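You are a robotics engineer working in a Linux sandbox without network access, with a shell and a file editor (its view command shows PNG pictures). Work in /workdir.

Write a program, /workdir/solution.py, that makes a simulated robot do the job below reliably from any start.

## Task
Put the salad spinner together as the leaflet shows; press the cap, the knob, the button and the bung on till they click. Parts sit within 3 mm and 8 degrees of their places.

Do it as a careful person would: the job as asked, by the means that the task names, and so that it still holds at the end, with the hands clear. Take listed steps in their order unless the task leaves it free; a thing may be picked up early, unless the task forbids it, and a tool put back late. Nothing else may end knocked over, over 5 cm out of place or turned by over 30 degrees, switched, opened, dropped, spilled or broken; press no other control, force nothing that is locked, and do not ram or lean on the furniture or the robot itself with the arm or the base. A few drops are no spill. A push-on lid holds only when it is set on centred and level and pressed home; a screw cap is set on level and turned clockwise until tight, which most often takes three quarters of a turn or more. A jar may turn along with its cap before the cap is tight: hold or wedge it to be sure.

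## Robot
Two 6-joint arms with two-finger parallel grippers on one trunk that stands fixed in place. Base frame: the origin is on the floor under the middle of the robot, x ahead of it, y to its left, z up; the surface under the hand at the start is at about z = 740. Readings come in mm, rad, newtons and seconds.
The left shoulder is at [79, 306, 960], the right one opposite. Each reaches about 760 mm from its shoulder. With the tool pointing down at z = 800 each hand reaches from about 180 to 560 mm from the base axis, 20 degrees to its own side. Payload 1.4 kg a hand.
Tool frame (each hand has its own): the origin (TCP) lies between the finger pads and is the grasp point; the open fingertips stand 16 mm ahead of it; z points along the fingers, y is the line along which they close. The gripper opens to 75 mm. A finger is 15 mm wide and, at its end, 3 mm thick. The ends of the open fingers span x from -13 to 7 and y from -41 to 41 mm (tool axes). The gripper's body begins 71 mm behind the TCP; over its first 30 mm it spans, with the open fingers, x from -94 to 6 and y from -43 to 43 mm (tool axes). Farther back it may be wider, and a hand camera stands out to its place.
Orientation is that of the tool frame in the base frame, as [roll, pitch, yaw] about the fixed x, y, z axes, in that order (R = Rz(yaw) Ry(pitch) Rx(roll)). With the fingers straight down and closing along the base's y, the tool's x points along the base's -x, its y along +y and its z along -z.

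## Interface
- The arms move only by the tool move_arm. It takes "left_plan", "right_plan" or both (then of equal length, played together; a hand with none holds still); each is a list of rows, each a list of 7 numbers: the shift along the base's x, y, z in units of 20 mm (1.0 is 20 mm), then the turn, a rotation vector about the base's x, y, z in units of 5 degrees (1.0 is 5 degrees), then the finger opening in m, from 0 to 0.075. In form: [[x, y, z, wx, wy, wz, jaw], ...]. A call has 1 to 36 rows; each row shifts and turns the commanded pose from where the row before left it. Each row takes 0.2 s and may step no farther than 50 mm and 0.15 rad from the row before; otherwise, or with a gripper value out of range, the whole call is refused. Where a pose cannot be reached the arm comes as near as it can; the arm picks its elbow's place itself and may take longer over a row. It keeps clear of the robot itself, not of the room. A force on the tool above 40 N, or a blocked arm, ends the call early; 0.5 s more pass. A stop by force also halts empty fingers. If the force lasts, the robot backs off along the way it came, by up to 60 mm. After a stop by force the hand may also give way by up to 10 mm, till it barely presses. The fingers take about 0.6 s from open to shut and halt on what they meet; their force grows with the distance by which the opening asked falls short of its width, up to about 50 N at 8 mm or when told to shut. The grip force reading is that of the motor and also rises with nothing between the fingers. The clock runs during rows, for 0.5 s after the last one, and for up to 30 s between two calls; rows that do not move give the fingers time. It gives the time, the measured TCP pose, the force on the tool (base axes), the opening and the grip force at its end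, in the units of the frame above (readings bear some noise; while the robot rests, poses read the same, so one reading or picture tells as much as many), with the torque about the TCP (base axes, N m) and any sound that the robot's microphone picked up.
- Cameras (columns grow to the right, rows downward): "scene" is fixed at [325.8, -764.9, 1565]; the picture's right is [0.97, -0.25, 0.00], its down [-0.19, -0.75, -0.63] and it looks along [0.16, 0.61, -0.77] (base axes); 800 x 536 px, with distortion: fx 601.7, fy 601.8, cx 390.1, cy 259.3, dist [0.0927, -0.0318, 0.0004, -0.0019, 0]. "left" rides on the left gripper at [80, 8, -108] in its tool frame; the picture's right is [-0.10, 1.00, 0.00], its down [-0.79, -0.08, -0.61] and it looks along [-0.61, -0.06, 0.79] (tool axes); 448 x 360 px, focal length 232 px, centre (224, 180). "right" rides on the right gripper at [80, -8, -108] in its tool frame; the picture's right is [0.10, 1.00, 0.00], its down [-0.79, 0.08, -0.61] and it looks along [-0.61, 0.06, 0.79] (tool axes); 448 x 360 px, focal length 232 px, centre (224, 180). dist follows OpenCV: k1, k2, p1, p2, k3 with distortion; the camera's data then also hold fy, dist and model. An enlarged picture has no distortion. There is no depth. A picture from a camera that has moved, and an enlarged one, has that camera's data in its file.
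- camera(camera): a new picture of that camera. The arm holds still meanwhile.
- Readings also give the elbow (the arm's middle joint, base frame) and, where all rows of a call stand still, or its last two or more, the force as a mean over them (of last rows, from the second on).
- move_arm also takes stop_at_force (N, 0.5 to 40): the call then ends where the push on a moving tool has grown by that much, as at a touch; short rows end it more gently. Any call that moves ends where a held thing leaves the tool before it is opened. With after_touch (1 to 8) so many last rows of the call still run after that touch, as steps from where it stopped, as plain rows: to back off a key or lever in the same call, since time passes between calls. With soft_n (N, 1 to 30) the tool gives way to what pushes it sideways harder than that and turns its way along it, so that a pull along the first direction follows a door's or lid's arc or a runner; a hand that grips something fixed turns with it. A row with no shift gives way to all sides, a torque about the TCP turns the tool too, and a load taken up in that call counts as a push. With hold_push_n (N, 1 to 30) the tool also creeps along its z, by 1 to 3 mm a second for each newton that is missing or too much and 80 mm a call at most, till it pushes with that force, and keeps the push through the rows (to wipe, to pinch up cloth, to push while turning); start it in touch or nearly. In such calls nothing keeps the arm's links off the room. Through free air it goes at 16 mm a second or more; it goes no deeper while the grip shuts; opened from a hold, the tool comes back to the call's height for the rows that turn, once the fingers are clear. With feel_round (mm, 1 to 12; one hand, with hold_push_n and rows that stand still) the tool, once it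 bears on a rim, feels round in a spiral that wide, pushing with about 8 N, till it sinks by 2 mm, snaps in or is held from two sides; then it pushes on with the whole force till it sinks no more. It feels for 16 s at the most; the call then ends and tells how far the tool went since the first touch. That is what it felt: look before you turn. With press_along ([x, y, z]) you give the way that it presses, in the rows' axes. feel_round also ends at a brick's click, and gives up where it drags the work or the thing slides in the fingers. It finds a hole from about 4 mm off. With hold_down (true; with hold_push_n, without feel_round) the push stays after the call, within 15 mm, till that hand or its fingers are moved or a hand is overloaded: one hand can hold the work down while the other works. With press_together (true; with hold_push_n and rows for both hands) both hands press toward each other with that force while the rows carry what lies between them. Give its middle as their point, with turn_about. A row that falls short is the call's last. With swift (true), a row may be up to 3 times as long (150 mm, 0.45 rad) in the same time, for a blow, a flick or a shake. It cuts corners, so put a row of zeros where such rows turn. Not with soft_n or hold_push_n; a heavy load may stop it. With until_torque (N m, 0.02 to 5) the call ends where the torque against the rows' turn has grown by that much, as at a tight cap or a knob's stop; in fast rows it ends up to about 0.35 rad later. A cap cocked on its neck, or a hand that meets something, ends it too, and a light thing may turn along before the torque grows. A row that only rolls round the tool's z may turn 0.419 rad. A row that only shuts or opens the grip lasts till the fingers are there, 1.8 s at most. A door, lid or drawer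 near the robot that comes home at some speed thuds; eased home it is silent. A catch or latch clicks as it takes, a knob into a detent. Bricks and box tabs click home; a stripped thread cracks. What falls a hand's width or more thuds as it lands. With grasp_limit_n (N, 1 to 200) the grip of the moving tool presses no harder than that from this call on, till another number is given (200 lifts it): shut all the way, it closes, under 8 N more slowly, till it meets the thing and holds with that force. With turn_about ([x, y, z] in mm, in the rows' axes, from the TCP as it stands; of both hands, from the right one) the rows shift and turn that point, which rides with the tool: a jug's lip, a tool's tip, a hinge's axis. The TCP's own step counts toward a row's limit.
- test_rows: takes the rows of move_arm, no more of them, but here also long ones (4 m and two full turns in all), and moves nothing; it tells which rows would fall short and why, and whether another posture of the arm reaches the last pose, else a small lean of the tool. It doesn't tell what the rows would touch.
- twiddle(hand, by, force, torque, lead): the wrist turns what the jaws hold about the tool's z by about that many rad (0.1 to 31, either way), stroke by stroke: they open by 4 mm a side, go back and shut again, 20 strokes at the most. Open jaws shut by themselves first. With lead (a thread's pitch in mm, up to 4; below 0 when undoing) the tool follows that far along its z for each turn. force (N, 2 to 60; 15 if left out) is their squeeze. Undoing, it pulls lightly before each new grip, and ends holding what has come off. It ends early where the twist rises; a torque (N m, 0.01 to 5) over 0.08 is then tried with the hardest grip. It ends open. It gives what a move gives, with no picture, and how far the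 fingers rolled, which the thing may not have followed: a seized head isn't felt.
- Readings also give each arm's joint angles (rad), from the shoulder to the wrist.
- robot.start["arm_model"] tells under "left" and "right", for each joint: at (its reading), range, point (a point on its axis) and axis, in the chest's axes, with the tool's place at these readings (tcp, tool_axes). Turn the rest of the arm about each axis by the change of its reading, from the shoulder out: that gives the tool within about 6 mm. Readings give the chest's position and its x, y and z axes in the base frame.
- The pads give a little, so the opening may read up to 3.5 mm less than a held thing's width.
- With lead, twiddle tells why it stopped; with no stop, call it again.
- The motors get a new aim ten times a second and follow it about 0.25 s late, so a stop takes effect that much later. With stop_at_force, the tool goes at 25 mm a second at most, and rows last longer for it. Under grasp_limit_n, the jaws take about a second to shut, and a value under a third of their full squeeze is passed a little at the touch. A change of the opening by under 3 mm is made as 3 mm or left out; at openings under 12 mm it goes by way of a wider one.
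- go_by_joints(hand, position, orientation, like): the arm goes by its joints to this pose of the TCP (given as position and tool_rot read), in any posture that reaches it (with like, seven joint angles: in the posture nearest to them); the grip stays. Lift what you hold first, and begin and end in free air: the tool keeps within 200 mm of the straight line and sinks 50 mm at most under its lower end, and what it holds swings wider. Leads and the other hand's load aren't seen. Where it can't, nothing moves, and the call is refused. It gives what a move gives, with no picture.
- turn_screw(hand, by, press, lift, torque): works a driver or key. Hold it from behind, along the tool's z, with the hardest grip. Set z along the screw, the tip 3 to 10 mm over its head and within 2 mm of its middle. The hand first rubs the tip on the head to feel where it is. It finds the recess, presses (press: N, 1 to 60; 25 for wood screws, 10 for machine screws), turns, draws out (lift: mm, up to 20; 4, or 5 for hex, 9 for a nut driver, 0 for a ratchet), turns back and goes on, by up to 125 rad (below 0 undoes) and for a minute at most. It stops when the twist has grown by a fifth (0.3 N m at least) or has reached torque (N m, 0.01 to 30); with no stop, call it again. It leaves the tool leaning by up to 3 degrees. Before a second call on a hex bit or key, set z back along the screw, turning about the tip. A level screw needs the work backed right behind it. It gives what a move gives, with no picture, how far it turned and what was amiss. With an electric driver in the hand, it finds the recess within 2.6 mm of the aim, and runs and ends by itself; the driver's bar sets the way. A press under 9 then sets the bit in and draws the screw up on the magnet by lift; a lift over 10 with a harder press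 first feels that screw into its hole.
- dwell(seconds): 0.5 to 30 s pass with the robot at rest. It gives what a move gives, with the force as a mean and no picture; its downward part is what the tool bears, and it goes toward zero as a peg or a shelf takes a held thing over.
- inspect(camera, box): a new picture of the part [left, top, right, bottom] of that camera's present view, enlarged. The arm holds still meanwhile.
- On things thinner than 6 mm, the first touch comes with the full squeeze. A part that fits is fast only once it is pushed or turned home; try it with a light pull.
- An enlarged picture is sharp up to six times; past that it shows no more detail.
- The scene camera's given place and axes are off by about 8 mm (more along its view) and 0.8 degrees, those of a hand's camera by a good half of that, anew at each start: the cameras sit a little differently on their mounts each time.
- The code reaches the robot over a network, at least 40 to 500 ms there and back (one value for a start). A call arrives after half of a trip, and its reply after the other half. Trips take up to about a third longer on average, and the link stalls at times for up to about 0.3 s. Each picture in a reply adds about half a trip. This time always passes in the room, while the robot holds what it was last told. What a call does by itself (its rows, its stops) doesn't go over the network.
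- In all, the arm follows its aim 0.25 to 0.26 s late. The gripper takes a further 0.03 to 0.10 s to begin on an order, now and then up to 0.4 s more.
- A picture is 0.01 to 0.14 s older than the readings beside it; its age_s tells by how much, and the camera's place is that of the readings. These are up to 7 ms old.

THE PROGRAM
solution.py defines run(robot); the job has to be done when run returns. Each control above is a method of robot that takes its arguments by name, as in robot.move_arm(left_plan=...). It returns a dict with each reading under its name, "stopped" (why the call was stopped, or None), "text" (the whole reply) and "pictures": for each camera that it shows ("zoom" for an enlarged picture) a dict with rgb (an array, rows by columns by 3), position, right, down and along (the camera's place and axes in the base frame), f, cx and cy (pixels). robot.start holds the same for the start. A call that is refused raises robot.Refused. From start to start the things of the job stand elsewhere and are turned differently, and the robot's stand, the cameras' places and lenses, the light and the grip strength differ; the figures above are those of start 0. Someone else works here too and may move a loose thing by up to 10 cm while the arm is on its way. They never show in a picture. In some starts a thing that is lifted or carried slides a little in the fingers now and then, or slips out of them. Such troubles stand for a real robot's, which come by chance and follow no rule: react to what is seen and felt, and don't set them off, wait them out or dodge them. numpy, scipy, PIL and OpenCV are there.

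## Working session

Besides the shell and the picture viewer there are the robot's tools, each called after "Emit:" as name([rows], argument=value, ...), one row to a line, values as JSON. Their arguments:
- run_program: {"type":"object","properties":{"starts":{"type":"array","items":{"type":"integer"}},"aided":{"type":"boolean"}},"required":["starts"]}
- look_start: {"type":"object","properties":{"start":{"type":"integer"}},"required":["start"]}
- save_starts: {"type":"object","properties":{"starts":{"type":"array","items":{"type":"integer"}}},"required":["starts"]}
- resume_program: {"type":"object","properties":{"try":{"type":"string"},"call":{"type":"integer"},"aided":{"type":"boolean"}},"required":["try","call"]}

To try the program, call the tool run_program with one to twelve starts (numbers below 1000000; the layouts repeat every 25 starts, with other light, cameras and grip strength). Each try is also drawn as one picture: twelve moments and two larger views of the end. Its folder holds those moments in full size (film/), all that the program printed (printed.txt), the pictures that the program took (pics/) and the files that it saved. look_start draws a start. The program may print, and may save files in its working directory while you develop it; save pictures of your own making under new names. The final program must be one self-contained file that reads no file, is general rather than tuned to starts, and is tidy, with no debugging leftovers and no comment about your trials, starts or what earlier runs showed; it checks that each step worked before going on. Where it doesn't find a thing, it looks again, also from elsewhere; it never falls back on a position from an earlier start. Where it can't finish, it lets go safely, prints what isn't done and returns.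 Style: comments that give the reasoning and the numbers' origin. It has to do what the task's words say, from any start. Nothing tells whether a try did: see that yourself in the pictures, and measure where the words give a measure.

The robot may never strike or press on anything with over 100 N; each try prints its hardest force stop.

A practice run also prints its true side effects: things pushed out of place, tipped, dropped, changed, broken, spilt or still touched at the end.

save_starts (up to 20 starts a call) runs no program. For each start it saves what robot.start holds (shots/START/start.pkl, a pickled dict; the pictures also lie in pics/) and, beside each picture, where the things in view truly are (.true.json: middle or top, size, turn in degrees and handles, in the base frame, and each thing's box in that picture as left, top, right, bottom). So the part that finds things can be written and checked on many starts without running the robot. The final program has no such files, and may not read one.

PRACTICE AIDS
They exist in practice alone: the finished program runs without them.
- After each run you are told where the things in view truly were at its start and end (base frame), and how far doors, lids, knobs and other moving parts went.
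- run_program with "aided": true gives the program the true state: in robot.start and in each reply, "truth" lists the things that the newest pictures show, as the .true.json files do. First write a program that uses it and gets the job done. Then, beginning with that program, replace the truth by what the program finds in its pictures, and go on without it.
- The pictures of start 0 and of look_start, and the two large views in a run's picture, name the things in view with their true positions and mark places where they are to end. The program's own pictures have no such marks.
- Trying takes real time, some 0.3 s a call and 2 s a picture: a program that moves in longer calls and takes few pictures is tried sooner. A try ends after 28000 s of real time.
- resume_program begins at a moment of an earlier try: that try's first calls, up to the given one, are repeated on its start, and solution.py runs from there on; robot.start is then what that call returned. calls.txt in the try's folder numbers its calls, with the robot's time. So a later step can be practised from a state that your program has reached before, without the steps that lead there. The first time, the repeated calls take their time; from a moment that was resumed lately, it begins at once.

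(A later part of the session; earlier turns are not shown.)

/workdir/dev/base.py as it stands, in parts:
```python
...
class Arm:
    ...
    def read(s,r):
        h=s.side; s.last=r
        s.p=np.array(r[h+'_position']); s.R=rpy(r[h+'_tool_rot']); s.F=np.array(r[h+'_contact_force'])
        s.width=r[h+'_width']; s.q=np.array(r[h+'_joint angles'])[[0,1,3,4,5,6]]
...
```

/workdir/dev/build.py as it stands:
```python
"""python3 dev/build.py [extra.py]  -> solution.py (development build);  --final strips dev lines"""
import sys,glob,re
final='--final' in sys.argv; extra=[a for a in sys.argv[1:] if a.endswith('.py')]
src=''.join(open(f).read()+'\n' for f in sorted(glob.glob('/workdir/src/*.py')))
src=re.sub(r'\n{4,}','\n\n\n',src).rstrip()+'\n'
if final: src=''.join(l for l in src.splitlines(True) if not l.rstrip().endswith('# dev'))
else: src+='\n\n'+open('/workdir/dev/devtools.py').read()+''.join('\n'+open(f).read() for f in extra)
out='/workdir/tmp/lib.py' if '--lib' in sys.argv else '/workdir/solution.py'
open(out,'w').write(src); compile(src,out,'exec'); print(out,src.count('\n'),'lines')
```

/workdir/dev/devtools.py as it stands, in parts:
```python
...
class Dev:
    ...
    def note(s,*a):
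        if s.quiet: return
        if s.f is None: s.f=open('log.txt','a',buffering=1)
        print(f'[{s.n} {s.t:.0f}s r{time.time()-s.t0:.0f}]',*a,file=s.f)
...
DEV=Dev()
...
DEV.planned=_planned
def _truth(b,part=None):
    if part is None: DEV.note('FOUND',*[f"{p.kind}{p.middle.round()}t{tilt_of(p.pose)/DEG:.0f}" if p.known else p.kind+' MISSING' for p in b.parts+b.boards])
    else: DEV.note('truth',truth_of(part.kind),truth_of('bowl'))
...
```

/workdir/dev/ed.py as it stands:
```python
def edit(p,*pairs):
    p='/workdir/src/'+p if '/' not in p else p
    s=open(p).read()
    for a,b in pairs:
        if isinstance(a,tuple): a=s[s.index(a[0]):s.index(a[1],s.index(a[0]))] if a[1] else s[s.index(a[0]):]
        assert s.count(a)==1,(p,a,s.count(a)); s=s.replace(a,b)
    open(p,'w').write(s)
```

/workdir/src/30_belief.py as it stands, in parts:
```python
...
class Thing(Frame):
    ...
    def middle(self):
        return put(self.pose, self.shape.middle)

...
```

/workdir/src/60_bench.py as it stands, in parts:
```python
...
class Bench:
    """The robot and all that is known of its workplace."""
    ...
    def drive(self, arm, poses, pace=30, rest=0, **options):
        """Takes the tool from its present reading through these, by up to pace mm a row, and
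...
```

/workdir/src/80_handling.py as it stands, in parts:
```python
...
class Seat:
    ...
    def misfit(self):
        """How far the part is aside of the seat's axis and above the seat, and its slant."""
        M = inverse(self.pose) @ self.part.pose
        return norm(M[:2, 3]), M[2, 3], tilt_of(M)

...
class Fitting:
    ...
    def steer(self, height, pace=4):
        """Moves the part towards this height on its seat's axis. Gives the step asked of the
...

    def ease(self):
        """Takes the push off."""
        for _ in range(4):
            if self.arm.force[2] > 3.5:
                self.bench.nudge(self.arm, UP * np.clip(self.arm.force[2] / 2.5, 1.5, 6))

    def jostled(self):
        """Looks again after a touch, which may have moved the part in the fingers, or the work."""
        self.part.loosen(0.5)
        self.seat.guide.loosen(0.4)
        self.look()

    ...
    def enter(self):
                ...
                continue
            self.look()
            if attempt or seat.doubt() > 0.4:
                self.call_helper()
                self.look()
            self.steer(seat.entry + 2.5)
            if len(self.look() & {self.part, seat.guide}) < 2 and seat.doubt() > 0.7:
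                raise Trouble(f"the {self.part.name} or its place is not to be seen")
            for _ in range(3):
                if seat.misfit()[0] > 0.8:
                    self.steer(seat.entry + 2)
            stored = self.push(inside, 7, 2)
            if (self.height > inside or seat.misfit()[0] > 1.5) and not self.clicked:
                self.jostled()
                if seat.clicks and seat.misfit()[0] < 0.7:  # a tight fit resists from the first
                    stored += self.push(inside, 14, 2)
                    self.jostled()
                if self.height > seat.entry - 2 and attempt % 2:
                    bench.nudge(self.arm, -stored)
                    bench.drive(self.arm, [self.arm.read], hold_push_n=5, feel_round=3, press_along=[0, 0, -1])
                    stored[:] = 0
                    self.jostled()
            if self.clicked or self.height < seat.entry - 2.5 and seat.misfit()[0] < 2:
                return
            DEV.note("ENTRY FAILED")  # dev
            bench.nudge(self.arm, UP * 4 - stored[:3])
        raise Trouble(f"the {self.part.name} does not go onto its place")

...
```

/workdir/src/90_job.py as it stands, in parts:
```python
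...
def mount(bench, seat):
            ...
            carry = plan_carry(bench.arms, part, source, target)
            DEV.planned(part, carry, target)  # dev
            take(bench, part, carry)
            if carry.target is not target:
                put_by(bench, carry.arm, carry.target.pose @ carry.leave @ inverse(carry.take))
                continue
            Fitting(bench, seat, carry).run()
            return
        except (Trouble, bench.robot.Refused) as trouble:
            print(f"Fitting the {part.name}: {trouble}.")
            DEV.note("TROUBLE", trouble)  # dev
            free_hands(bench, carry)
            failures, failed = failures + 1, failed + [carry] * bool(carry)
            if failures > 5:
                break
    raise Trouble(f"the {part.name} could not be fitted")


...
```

```bash
cd /workdir && grep -h -A9 "feel_round" runs/0[12]*/log.txt | grep -E "feel_round|seen at" | sed -E 's/^\[([0-9]+) ([0-9]+s) [^]]*\]/\1 \2/; s/ +/ /g' | cut -c1-420; for r in runs/01[89]* runs/02[013]*; do echo $r $(awk '/=====/{k=$5} /ENTRY FAILED/{printf "%s ", k}' $r/log.txt) "|" $(grep -c ===== $r/log.txt); done
```

```text
58 111s move l 1 [0. 0. 0.] -> [506.2 30.3 785.4] F [ 0.7 -2.2 6.7] w 16.5 56.7 {'hold_push_n': 6, 'feel_round': 4, 'press_along': [0, 0, -1]} 
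59 111s seen at [-0.21 0.28 5.29] slant 0.3 doubt 0.23
60 111s seen at [-0.02 0.46 5.17] slant 0.2 doubt 0.19
96 175s move l 1 [0. 0. 0.] -> [502.4 34.2 893.4] F [-2.8 1.7 5.1] w 10.8 56.8 {'hold_push_n': 6, 'feel_round': 4, 'press_along': [0, 0, -1]} 
97 175s seen at [-0.08 0.59 -1.03] slant 1.6 doubt 0.57
98 175s seen at [-0.57 0.3 -0.54] slant 1.5 doubt 0.45
134 230s move r 1 [0. 0. 0.] -> [522.2 -13.5 859.1] F [1.6 1.4 4.4] w 4.8 57.0 {'hold_push_n': 6, 'feel_round': 4, 'press_along': [0, 0, -1]} stopped in row 1 (right hand): it sank and bears again, or is held from two sides; the commanded pose is now the measured one stopped in row 1 (right hand): it sank and bears again, or is held from two sides; the commanded pose is now the measured one
135 230s seen at [ 1.9 0.66 -2.57] slant 5.3 doubt 0.68
136 237s move r 1 [0. 0. 0.] -> [523.7 -10.1 856.2] F [-0.9 -1.1 2.5] w 4.6 56.8 {'hold_push_n': 6, 'feel_round': 4, 'press_along': [0, 0, -1]} stopped in row 1 (right hand): it sank and bears again, or is held from two sides; the commanded pose is now the measured one right joints allow a turn about the tool's z of: [1.92, -0.873] the right tool went since the first touch: [-1.8, 2.9, -6.0] right joints allow a turn
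137 237s seen at [-2.5 0.71 0.99] slant 3.0 doubt 0.71
175 304s move r 1 [0. 0. 0.] -> [503.1 33.7 863.6] F [-1.6 -3. 4.7] w 17.7 56.8 {'hold_push_n': 6, 'feel_round': 4, 'press_along': [0, 0, -1]} right joints allow a turn about the tool's z of: [1.92, -2.269] the right tool went since the first touch: [-2.9, -0.6, -0.5] right joints allow a turn about the tool's z of=[1.92, -2.269] the right tool went since the first touch=[-2.9, -0.6, -0.5]
176 304s seen at [ 0.82 -0.24 0.81] slant 4.7 doubt 0.35
177 304s seen at [ 0.92 -0.31 0.82] slant 4.7 doubt 0.20
220 387s move l 1 [0. 0. 0.] -> [521.4 27.7 899.3] F [ 0.2 -1.9 8.7] w 12.7 56.7 {'hold_push_n': 6, 'feel_round': 4, 'press_along': [0, 0, -1]} left joints allow a turn about the tool's z of: [2.618, -1.571] the left tool went since the first touch: [-0.9, -0.3, -0.7] left joints allow a turn about the tool's z of=[2.618, -1.571] the left tool went since the first touch=[-0.9, -0.3, -0.7]
221 387s seen at [ 0.82 3.45 16.73] slant 5.4 doubt 0.28
222 387s seen at [ 0.82 3.45 16.73] slant 5.4 doubt 0.28
258 454s move l 1 [0. 0. 0.] -> [493.9 58.3 887.4] F [ 3. -0.7 6.2] w 12.7 57.2 {'hold_push_n': 6, 'feel_round': 4, 'press_along': [0, 0, -1]} left joints allow a turn about the tool's z of: [1.92, -2.269] the left tool went since the first touch: [-0.5, 2.3, 0.0] left joints allow a turn about the tool's z of=[1.92, -2.269] the left tool went since the first touch=[-0.5, 2.3, 0.0]
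259 454s seen at [ 1.49 2.97 -0.92] slant 4.0 doubt 0.74
260 454s seen at [ 2.52 2.49 -2.09] slant 3.9 doubt 0.60
296 518s move r 1 [0. 0. 0.] -> [487.5 10.5 862. ] F [-4. -3.4 9.8] w 12.7 57.4 {'hold_push_n': 6, 'feel_round': 4, 'press_along': [0, 0, -1]} right joints allow a turn about the tool's z of: [2.094, -1.92] the right tool went since the first touch: [-4.8, -1.1, 0.0] right joints allow a turn about the tool's z of=[2.094, -1.92] the right tool went since the first touch=[-4.8, -1.1, 0.0]
297 518s seen at [-1.46 -2.67 -1.16] slant 5.2 doubt 0.70
298 518s seen at [-0.7 -1.35 -1.37] slant 5.2 doubt 0.50
336 588s move r 1 [0. 0. 0.] -> [512.9 28.8 896.9] F [1.6 3.1 5.4] w 22.4 57.2 {'hold_push_n': 6, 'feel_round': 4, 'press_along': [0, 0, -1]} right joints allow a turn about the tool's z of: [2.269, -1.745] the right tool went since the first touch: [-0.4, -3.8, -2.6] right joints allow a turn about the tool's z of=[2.269, -1.745] the right tool went since the first touch=[-0.4, -3.8, -2.6]
337 588s seen at [-2.42 5.17 16.19] slant 4.7 doubt 0.88
338 588s seen at [-3.72 3.1 17.74] slant 4.9 doubt 0.61
839 1197s move l 1 [0. 0. 0.] -> [414.1 64.8 882.7] F [-2.9 1.6 3.3] w 28.8 57.4 hold_push_n=5 feel_round=3 the left tool went since the first touch: [1.0, 0.8, 0.2]
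842 1197s seen at [2.67 0.76 8.42] slant 2.4 doubt 0.29
880 1236s move l 1 [0. 0. 0.] -> [411.5 61.7 875. ] F [ 2. -0.2 3.1] w 28.8 57.3 hold_push_n=5 feel_round=3 stopped in row 1 (left hand): it sank and bears again, or is held from two sides the left tool went since the first touch: [0.6, -0.4, -8.0] heard: snap
883 1236s seen at [-0.07 -0.01 -0.21] slant 0.6 doubt 0.35
runs/018_start50 | 0
runs/018_start52 |
runs/018_start53 | 0
runs/018_start60 |
runs/018_start63 | 0
runs/018_start73 | 0
runs/019_start52 | 0
runs/019_start57 | 0
runs/019_start60 | 0
runs/019_start62 | 0
runs/019_start67 | 0
runs/019_start74 | 0
runs/020_start76 | 9
runs/020_start77 | 15
runs/021_start76 lid sun sun planet | 11
runs/021_start77 planet | 14
runs/023_start76 planet | 18
runs/023_start77 basket planet plunger button button button bung | 17
runs/023_start85 | 4
runs/023_start91 | 11awk: fatal: cannot open file `runs/018_start52/log.txt' for reading: No such file or directory
grep: runs/018_start52/log.txt: No such file or directory
awk: fatal: cannot open file `runs/018_start60/log.txt' for reading: No such file or directory
grep: runs/018_start60/log.txt: No such file or directory
```

```bash
cd /workdir && cat > tmp/e.py <<'E'
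exec(open('/workdir/dev/ed.py').read())
edit('80_handling.py',
('''    def ease(self):''','''    def slide_in(self):
        """Lowers the part just past the mouth of its guide. Should it land on the rim, it bears
        with only 3 N or so, and can still be slid to the middle. Gives the stored step."""
        stored, idle = np.zeros(6), np.clip(self.arm.force[2], 0, 2.5)
        for _ in range(11):
            over = self.height - self.seat.entry
            if over < -1.5 or self.clicked:
                break
            push = max(self.arm.force[2] - idle, -stored[2] - 5)
            stored += self.steer(self.height - np.clip((3.5 - push) / 2, 1 if over > 2 and push < 6 else -1.5, 2))
        return stored

    def ease(self):'''),
(('''            for _ in range(3):
                if seat.misfit()[0] > 0.8:''','''            if self.clicked or self.height < seat.entry - 2.5'''),'''            for _ in range(3):
                if seat.misfit()[0] > 0.8:
                    self.steer(seat.entry + 2)
            stored = self.slide_in()
            stored += self.push(inside, 7, 2)
            if (self.height > inside or seat.misfit()[0] > 1.5) and not self.clicked:
                self.jostled()
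                if seat.clicks and seat.misfit()[0] < 0.7:  # a tight fit resists from the first
                    stored += self.push(inside, 14, 2)
                    if not self.clicked:
                        self.jostled()
                if self.height > seat.entry - 2 and attempt % 2 and not self.clicked:
                    self.ease()
                    bench.drive(self.arm, [self.arm.read], hold_push_n=5, feel_round=3, press_along=[0, 0, -1])
                    stored[:] = 0
                    self.jostled()
'''))
edit('90_job.py',
('''        except (Trouble, bench.robot.Refused) as trouble:
            print(f"Fitting''','''        except (Trouble, bench.robot.Refused, np.linalg.LinAlgError) as trouble:
            print(f"Fitting'''))
edit('/workdir/dev/devtools.py',
('def _truth(b,part=None):','''_ask=Bench.ask; SPENT={}
def _timed(b,control,**k):
    t=time.time(); r=_ask(b,control,**k); e=SPENT.setdefault(control,[0,0]); e[0]+=1; e[1]+=time.time()-t; return r
Bench.ask=_timed
def _truth(b,part=None):
    DEV.note('spent',{k:(n,round(t)) for k,(n,t) in SPENT.items()},'cpu',round(time.process_time()))'''))
E
python3 tmp/e.py; python3 dev/build.py
```

```text
/workdir/solution.py 2410 lines
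```

Emit:
run_program(starts=[78,83,85,91,94,98], aided=true)

```text
start 78: the program ran to its end; ended at 1299 s after 898 calls; force stops 0; side effects: none; picture: runs/027_start78/film.png
truly, at the start (base frame, mm): spinner bowl middle [543.0, 30.0, 790.0], turned -2.0 degrees; spinner basket middle [615.0, 368.0, 787.0], turned -172.0 degrees; drive plate middle [384.0, 246.0, 785.0], turned 82.0 degrees; spinner lid middle [570.0, -283.0, 761.0], turned -90.0 degrees; small gear middle [666.0, -164.0, 757.0], turned 4.0 degrees; planet gear middle [573.0, -128.0, 757.0], turned -90.0 degrees; planet gear middle [352.0, -79.0, 754.0], turned 104.0 degrees; planet gear middle [448.0, -102.0, 757.0], turned 66.0 degrees; crank wheel middle [386.0, -373.0, 768.0], turned 175.0 degrees; spacer collar middle [523.0, -144.0, 752.0], turned 2.0 degrees; brake plunger middle [682.0, 92.0, 751.0], turned 23.0 degrees; centre cap middle [378.0, -198.0, 755.0], turned -90.0 degrees; crank knob middle [579.0, 174.0, 759.0], turned 7.0 degrees; brake button middle [474.0, 458.0, 759.0], turned -58.0 degrees; bung middle [421.0, 481.0, 752.0], turned -47.0 degrees; gear board middle [508.0, -238.0, 744.0], turned -90.0 degrees
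truly, at the end (base frame, mm): spinner bowl middle [542.0, 29.0, 790.0], turned -1.0 degrees; spinner lid middle [543.0, 29.0, 846.0], turned -86.0 degrees; crank wheel middle [543.0, 30.0, 864.0], turned -138.0 degrees; spacer collar middle [543.0, 29.0, 885.0], turned 13.0 degrees; centre cap middle [543.0, 30.0, 898.0], turned -54.0 degrees; crank knob middle [518.0, 7.0, 894.0], turned -134.0 degrees; brake button middle [538.0, 102.0, 861.0], turned -133.0 degrees; bung middle [548.0, -44.0, 857.0], turned -86.0 degrees; checked napkin middle [437.0, -521.0, 765.0], its own corners [[418.0, -581.0, 741.0], [520.0, -509.0, 742.0], [496.0, -581.0, 787.0], [345.0, -535.0, 741.0]], 17% lying open
Fitting the planet: the planet is not between the fingers.
Fitting the knob: the knob is not where it was.
The salad spinner is put together.

start 83: the program ran to its end; ended at 693 s after 571 calls; force stops 0; side effects: none; picture: runs/027_start83/film.png
truly, at the start (base frame, mm): spinner bowl middle [458.0, -10.0, 790.0], turned -90.0 degrees; spinner basket middle [610.0, 340.0, 787.0], turned 39.0 degrees; drive plate middle [342.0, 198.0, 785.0], turned 178.0 degrees; spinner lid middle [520.0, -333.0, 761.0], turned -90.0 degrees; small gear middle [607.0, -139.0, 757.0], turned 96.0 degrees; planet gear middle [523.0, -178.0, 757.0], turned -90.0 degrees; planet gear middle [451.0, -148.0, 757.0], turned -45.0 degrees; planet gear middle [317.0, -245.0, 757.0], turned -54.0 degrees; crank wheel middle [305.0, -396.0, 768.0], turned -178.0 degrees; spacer collar middle [344.0, -194.0, 752.0], turned -142.0 degrees; brake plunger middle [633.0, 71.0, 751.0], turned -8.0 degrees; centre cap middle [392.0, -437.0, 755.0], turned 72.0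 degrees; crank knob middle [583.0, 66.0, 751.0], turned 134.0 degrees; brake button middle [392.0, 414.0, 759.0], turned -114.0 degrees; bung middle [334.0, 337.0, 759.0], turned 92.0 degrees; gear board middle [458.0, -288.0, 744.0], turned -90.0 degrees
truly, at the end (base frame, mm): drive plate middle [457.0, -10.0, 862.0], turned -173.0 degrees; spinner lid middle [457.0, -10.0, 846.0], turned -89.0 degrees; crank wheel middle [457.0, -10.0, 864.0], turned -116.0 degrees; spacer collar middle [457.0, -9.0, 885.0], turned -141.0 degrees; brake plunger middle [633.0, 71.0, 751.0], turned -8.0 degrees; centre cap middle [457.0, -10.0, 898.0], turned 127.0 degrees; crank knob middle [583.0, 66.0, 751.0], turned 134.0 degrees; brake button middle [392.0, 414.0, 759.0], turned -114.0 degrees; bung middle [334.0, 337.0, 759.0], turned 92.0 degrees; checked napkin middle [387.0, -571.0, 765.0], its own corners [[368.0, -631.0, 741.0], [470.0, -560.0, 742.0], [446.0, -631.0, 787.0], [294.0, -585.0, 741.0]], 17% lying open
Fitting the knob: the left hand has no free way there.
Fitting the knob: the left hand has no free way there.
Fitting the knob: the left hand has no free way there.
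Fitting the knob: the left hand has no free way there.
Fitting the knob: the left hand has no free way there.
Fitting the knob: the left hand has no free way there.
Giving up: the knob could not be fitted.
Not fitted: knob, plunger, button, bung.

start 85: the program ran to its end; ended at 1130 s after 945 calls; force stops 0; side effects: none; picture: runs/027_start85/film.png
truly, at the start (base frame, mm): spinner bowl middle [508.0, -60.0, 790.0], turned -90.0 degrees; spinner basket middle [646.0, 262.0, 787.0], turned 92.0 degrees; drive plate middle [419.0, 158.0, 785.0], turned -90.0 degrees; spinner lid middle [570.0, -383.0, 761.0], turned -90.0 degrees; small gear middle [701.0, -232.0, 750.0], turned 87.0 degrees; planet gear middle [587.0, -190.0, 757.0], turned -61.0 degrees; planet gear middle [473.0, -189.0, 757.0], turned 83.0 degrees; planet gear middle [345.0, -204.0, 757.0], turned 23.0 degrees; crank wheel middle [350.0, -413.0, 768.0], turned 58.0 degrees; spacer collar middle [433.0, -308.0, 752.0], turned -90.0 degrees; brake plunger middle [555.0, 57.0, 751.0], turned 77.0 degrees; centre cap middle [403.0, -261.0, 755.0], turned 110.0 degrees; crank knob middle [604.0, 77.0, 759.0], turned 162.0 degrees; brake button middle [434.0, 357.0, 759.0], turned -133.0 degrees; bung middle [362.0, 365.0, 759.0], turned -70.0 degrees; gear board middle [508.0, -338.0, 744.0], turned -90.0 degrees
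truly, at the end (base frame, mm): spinner lid middle [507.0, -58.0, 851.0], turned -83.0 degrees; crank wheel middle [506.0, -57.0, 869.0], turned -153.0 degrees; spacer collar middle [507.0, -56.0, 889.0], turned -80.0 degrees; centre cap middle [507.0, -56.0, 902.0], turned 128.0 degrees; crank knob middle [476.0, -71.0, 899.0], turned 180.0 degrees; brake button middle [497.0, 15.0, 862.0], turned 156.0 degrees; bung middle [516.0, -130.0, 865.0], turned -42.0 degrees; checked napkin middle [437.0, -621.0, 765.0], its own corners [[418.0, -681.0, 741.0], [520.0, -610.0, 742.0], [496.0, -681.0, 787.0], [344.0, -635.0, 741.0]], 17% lying open
Fitting the planet: the right hand has no free way there.
Fitting the collar: the collar slipped out of the fingers.
Fitting the bung: the bung slipped out of the fingers.
Fitting the bung: the left arm was stopped: out of reach.
The salad spinner is put together.

start 91: the program ran to its end; ended at 761 s after 646 calls; force stops 0; side effects: none; picture: runs/027_start91/film.png
truly, at the start (base frame, mm): spinner bowl middle [508.0, 40.0, 790.0], turned -90.0 degrees; spinner basket middle [652.0, 366.0, 787.0], turned -22.0 degrees; drive plate middle [430.0, 256.0, 785.0], turned -90.0 degrees; spinner lid middle [570.0, -283.0, 761.0], turned -90.0 degrees; small gear middle [658.0, -114.0, 757.0], turned 46.0 degrees; planet gear middle [587.0, -106.0, 757.0], turned -154.0 degrees; planet gear middle [469.0, -80.0, 755.0], turned 75.0 degrees; planet gear middle [376.0, -91.0, 757.0], turned 56.0 degrees; crank wheel middle [344.0, -353.0, 767.0], turned 97.0 degrees; spacer collar middle [492.0, -156.0, 752.0], turned 34.0 degrees; brake plunger middle [672.0, 202.0, 759.0], turned -99.0 degrees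; centre cap middle [381.0, -178.0, 755.0], turned 127.0 degrees; crank knob middle [657.0, 120.0, 751.0], turned -44.0 degrees; brake button middle [443.0, 385.0, 759.0], turned -1.0 degrees; bung middle [373.0, 466.0, 759.0], turned 140.0 degrees; gear board middle [508.0, -238.0, 744.0], turned -90.0 degrees
truly, at the end (base frame, mm): spinner bowl middle [508.0, 40.0, 790.0], turned -90.0 degrees; spinner lid middle [509.0, 40.0, 846.0], turned -93.0 degrees; crank wheel middle [510.0, 39.0, 864.0], turned -137.0 degrees; spacer collar middle [509.0, 40.0, 885.0], turned 45.0 degrees; brake plunger middle [672.0, 202.0, 759.0], turned -99.0 degrees; centre cap middle [510.0, 40.0, 898.0], turned 154.0 degrees; crank knob middle [715.0, 34.0, 751.0], turned -16.0 degrees; brake button middle [443.0, 385.0, 759.0], turned -1.0 degrees; bung middle [373.0, 466.0, 759.0], turned 140.0 degrees; checked napkin middle [437.0, -521.0, 765.0], its own corners [[418.0, -581.0, 741.0], [520.0, -510.0, 742.0], [496.0, -581.0, 787.0], [344.0, -535.0, 741.0]], 17% lying open
Fitting the wheel: the wheel or its place is not to be seen.
Fitting the knob: the knob is not where it was.
Fitting the knob: no grip takes the knob to its place.
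Fitting the knob: no grip takes the knob to its place.
Fitting the knob: no grip takes the knob to its place.
Fitting the knob: no grip takes the knob to its place.
Fitting the knob: no grip takes the knob to its place.
Giving up: the knob could not be fitted.
Not fitted: knob, plunger, button, bung.

start 94: the program ran to its end; ended at 761 s after 584 calls; force stops 0; side effects: none; picture: runs/027_start94/film.png
truly, at the start (base frame, mm): spinner bowl middle [458.0, -10.0, 790.0], turned -90.0 degrees; spinner basket middle [586.0, 343.0, 787.0], turned -89.0 degrees; drive plate middle [327.0, 188.0, 785.0], turned -10.0 degrees; spinner lid middle [520.0, -333.0, 761.0], turned -90.0 degrees; small gear middle [588.0, -178.0, 757.0], turned -90.0 degrees; planet gear middle [540.0, -154.0, 757.0], turned 130.0 degrees; planet gear middle [479.0, -161.0, 757.0], turned 29.0 degrees; planet gear middle [360.0, -189.0, 757.0], turned -98.0 degrees; crank wheel middle [329.0, -359.0, 768.0], turned 14.0 degrees; spacer collar middle [383.0, -258.0, 752.0], turned -90.0 degrees; brake plunger middle [596.0, 12.0, 751.0], turned 115.0 degrees; centre cap middle [427.0, -205.0, 755.0], turned -150.0 degrees; crank knob middle [617.0, 86.0, 751.0], turned 57.0 degrees; brake button middle [335.0, 335.0, 759.0], turned -173.0 degrees; bung middle [397.0, 330.0, 759.0], turned 157.0 degrees; gear board middle [458.0, -288.0, 744.0], turned -90.0 degrees
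truly, at the end (base frame, mm): spinner bowl middle [458.0, -10.0, 790.0], turned -90.0 degrees; drive plate middle [457.0, -10.0, 862.0], turned -53.0 degrees; spinner lid middle [457.0, -11.0, 846.0], turned -90.0 degrees; crank wheel middle [457.0, -11.0, 864.0], turned -142.0 degrees; spacer collar middle [457.0, -10.0, 885.0], turned -58.0 degrees; brake plunger middle [596.0, 12.0, 751.0], turned 115.0 degrees; centre cap middle [457.0, -10.0, 898.0], turned -134.0 degrees; crank knob middle [617.0, 86.0, 751.0], turned 57.0 degrees; brake button middle [335.0, 335.0, 759.0], turned -173.0 degrees; bung middle [397.0, 330.0, 759.0], turned 157.0 degrees; checked napkin middle [387.0, -571.0, 765.0], its own corners [[368.0, -631.0, 741.0], [470.0, -560.0, 742.0], [446.0, -631.0, 787.0], [294.0, -585.0, 741.0]], 17% lying open
Fitting the lid: the bowl is not to be seen.
Fitting the knob: no grip takes the knob to its place.
Fitting the knob: no grip takes the knob to its place.
Fitting the knob: no grip takes the knob to its place.
Fitting the knob: no grip takes the knob to its place.
Fitting the knob: no grip takes the knob to its place.
Fitting the knob: no grip takes the knob to its place.
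Giving up: the knob could not be fitted.
Not fitted: knob, plunger, button, bung.

start 98: the program ran to its end; ended at 1241 s after 880 calls; force stops 0; side effects: none; picture: runs/027_start98/film.png
truly, at the start (base frame, mm): spinner bowl middle [522.0, 239.0, 790.0], turned 88.0 degrees; spinner basket middle [586.0, 580.0, 787.0], turned -90.0 degrees; drive plate middle [430.0, 456.0, 785.0], turned -90.0 degrees; spinner lid middle [570.0, -83.0, 761.0], turned -90.0 degrees; small gear middle [596.0, 138.0, 750.0], turned 4.0 degrees; planet gear middle [575.0, 52.0, 757.0], turned 43.0 degrees; planet gear middle [435.0, 63.0, 757.0], turned 133.0 degrees; planet gear middle [374.0, 104.0, 757.0], turned 96.0 degrees; crank wheel middle [361.0, -92.0, 768.0], turned 160.0 degrees; spacer collar middle [424.0, -186.0, 752.0], turned -110.0 degrees; brake plunger middle [655.0, 360.0, 751.0], turned 128.0 degrees; centre cap middle [378.0, 2.0, 755.0], turned -90.0 degrees; crank knob middle [555.0, 391.0, 759.0], turned -35.0 degrees; brake button middle [473.0, 659.0, 759.0], turned 67.0 degrees; bung middle [360.0, 582.0, 759.0], turned 40.0 degrees; gear board middle [508.0, -38.0, 744.0], turned -90.0 degrees
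truly, at the end (base frame, mm): spinner lid middle [410.0, 246.0, 846.0], turned -92.0 degrees; crank wheel middle [410.0, 246.0, 864.0], turned -141.0 degrees; spacer collar middle [410.0, 246.0, 885.0], turned -80.0 degrees; centre cap middle [411.0, 246.0, 898.0], turned -56.0 degrees; crank knob middle [384.0, 225.0, 894.0], turned -131.0 degrees; brake button middle [412.0, 319.0, 861.0], turned 84.0 degrees; bung middle [408.0, 173.0, 858.0], turned -54.0 degrees
Fitting the lid: the lid slipped out of the fingers.
Fitting the sun: the sun has to be gripped anew.
The salad spinner is put together.
```

```bash
cd /workdir; wc -l src/*.py; cat src/90_job.py
```

```text
   165 src/10_geometry.py
   218 src/20_shapes.py
   220 src/30_belief.py
   214 src/40_fitting.py
   325 src/50_planning.py
   248 src/60_bench.py
   259 src/70_finding.py
   115 src/75_searching.py
   389 src/80_handling.py
   133 src/90_job.py
  2286 total

# ======================================================================================
# The job
# ======================================================================================


def free_hands(bench, carry):
    """After a mishap: sets down what a hand still holds, where it came from, and lifts the hands clear."""
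    for arm in bench.arms:
        if arm.load:
            try:
                put_by(bench, arm, carry.source.pose)
            except Trouble:
                if arm.load:
                    raise
        if bench.obstacles().gaps(arm.pose, hand_pieces(round(arm.width))).min() < 8:
            if arm.jaw == 0 and arm.width > 0.8:
                bench.set_jaw(arm, arm.width + 2 * LEAST_GAP)
            with contextlib.suppress(Trouble):
                bench.lift(arm, 30)


def make_room(bench):
    """The spinner would bar the way to parts that lie close behind the bowl. Where that is so,
    the bowl is first set nearer, on the table between the boards."""
    bowl, poses = bench.part("bowl"), {}
    poses[bowl] = np.eye(4)
    for seat in leaflet(bench):
        poses[seat.part] = poses[seat.guide] @ seat.offset
    spinner = np.vstack([put(poses[part], part.shape.cloud) for part in map(bench.part, ("bowl", "lid", "wheel"))])
    near = [part for part in bench.parts if part.known and not part.shape.large and norm(part.middle - bowl.middle) < 260]
    boards = bench.obstacles().boards

    def hindrance(at):
        return sum(taking_cost(bench.arms, part, Obstacles([spinner + at], boards), 25) for part in near)

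    here = bowl.pose[:3, 3]
    best, least = here, hindrance(here) - 4  # a small gain is not worth the move
    DEV.note("hindrance here", least + 4, [part.name for part in near])  # dev
    if least > len(near):
        obstacles = bench.obstacles([bowl])
        spots = free_spots(bowl, obstacles)
        # Nearer than 370 mm, the hands would lack room between the spinner and the trunk.
        spots = spots[(spots[:, 2] == TABLE_Z) & (spots[:, 0] > 370) & (spots[:, 3] > 14), :3]
        for shift in itertools.product((-45, -120), (-50, 0, 50)) if len(spots) else ():
            at = spots[np.argmin(norm(spots[:, :2] - here[:2] - shift))]
            cost = hindrance(at) + norm(at - here) / 60
            DEV.note("hindrance", at, cost)  # dev
            if cost < least:
                best, least = at, cost
    return None if best is here else pose(best)


def move_bowl(bench):
    bowl = bench.part("bowl")
    for _ in range(4):
        carry = None
        try:
            if not search(bench, [bowl]):
                raise Trouble("the bowl is not to be seen")
            if (goal := make_room(bench)) is None:
                return
            obstacles = bench.obstacles([bowl])
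            carry = Carry(bench.arms, "bowl", Station(bowl.pose, obstacles, 14), Station(goal, obstacles))
            if not carry:
                return
            take(bench, bowl, carry)
            put_by(bench, carry.arm, goal @ carry.leave @ inverse(carry.take))
            if bowl.known:
                return
        except Trouble as trouble:
            print(f"Moving the bowl: {trouble}.")
            DEV.note("TROUBLE", trouble)  # dev
            free_hands(bench, carry)


def mount(bench, seat):
    """Gets one part onto its seat. A go that only puts it by for a better grip is no failure."""
    part, failures, failed = seat.part, 0, []
    for _ in range(12):
        carry = None
        try:
            if not search(bench, [part]):
                failures += 2
                raise Trouble(f"the {part.name} is nowhere to be seen")
            aside, height, _ = seat.misfit()
            # A part that hangs on its guide has to be drawn straight off it.
            obstacles, on_guide = bench.obstacles([part]), aside < 8 and height > -5
            source = Station(part.pose, obstacles, max(25, seat.rise - height + 3) if on_guide else 25, failed=failed)
            target = Station(seat.pose, obstacles, seat.rise, seat.drops)
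            carry = plan_carry(bench.arms, part, source, target)
            DEV.planned(part, carry, target)  # dev
            take(bench, part, carry)
            if carry.target is not target:
                put_by(bench, carry.arm, carry.target.pose @ carry.leave @ inverse(carry.take))
                continue
            Fitting(bench, seat, carry).run()
            return
        except (Trouble, bench.robot.Refused, np.linalg.LinAlgError) as trouble:
            print(f"Fitting the {part.name}: {trouble}.")
            DEV.note("TROUBLE", trouble)  # dev
            free_hands(bench, carry)
            failures, failed = failures + 1, failed + [carry] * bool(carry)
            if failures > 5:
                break
    raise Trouble(f"the {part.name} could not be fitted")


def run(robot):
    bench = Bench(robot)
    first = 0  # dev
    if RESUME: bench, first = restore(robot, RESUME)  # dev
    seats = leaflet(bench)
    try:
        if not RESUME:  # dev
         survey(bench)
        DEV.truth(bench)  # dev
        if not first:  # dev
         checkpoint(bench, "room", 0)  # dev
         move_bowl(bench)
        for seat in seats:
            if seats.index(seat) < first - 1: continue  # dev
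            checkpoint(bench, seat.part.kind, seats.index(seat) + 1)  # dev
            mount(bench, seat)
            DEV.truth(bench, seat.part)  # dev
    except Trouble as trouble:
        print(f"Giving up: {trouble}.")
    for arm in bench.arms:
        with contextlib.suppress(Trouble):
            bench.park(arm)
    missing = [seat.part.name for seat in seats if not seat.done]
    print("Not fitted: " + ", ".join(missing) + "." if missing else "The salad spinner is put together.")
    DEV.flush()  # dev
```

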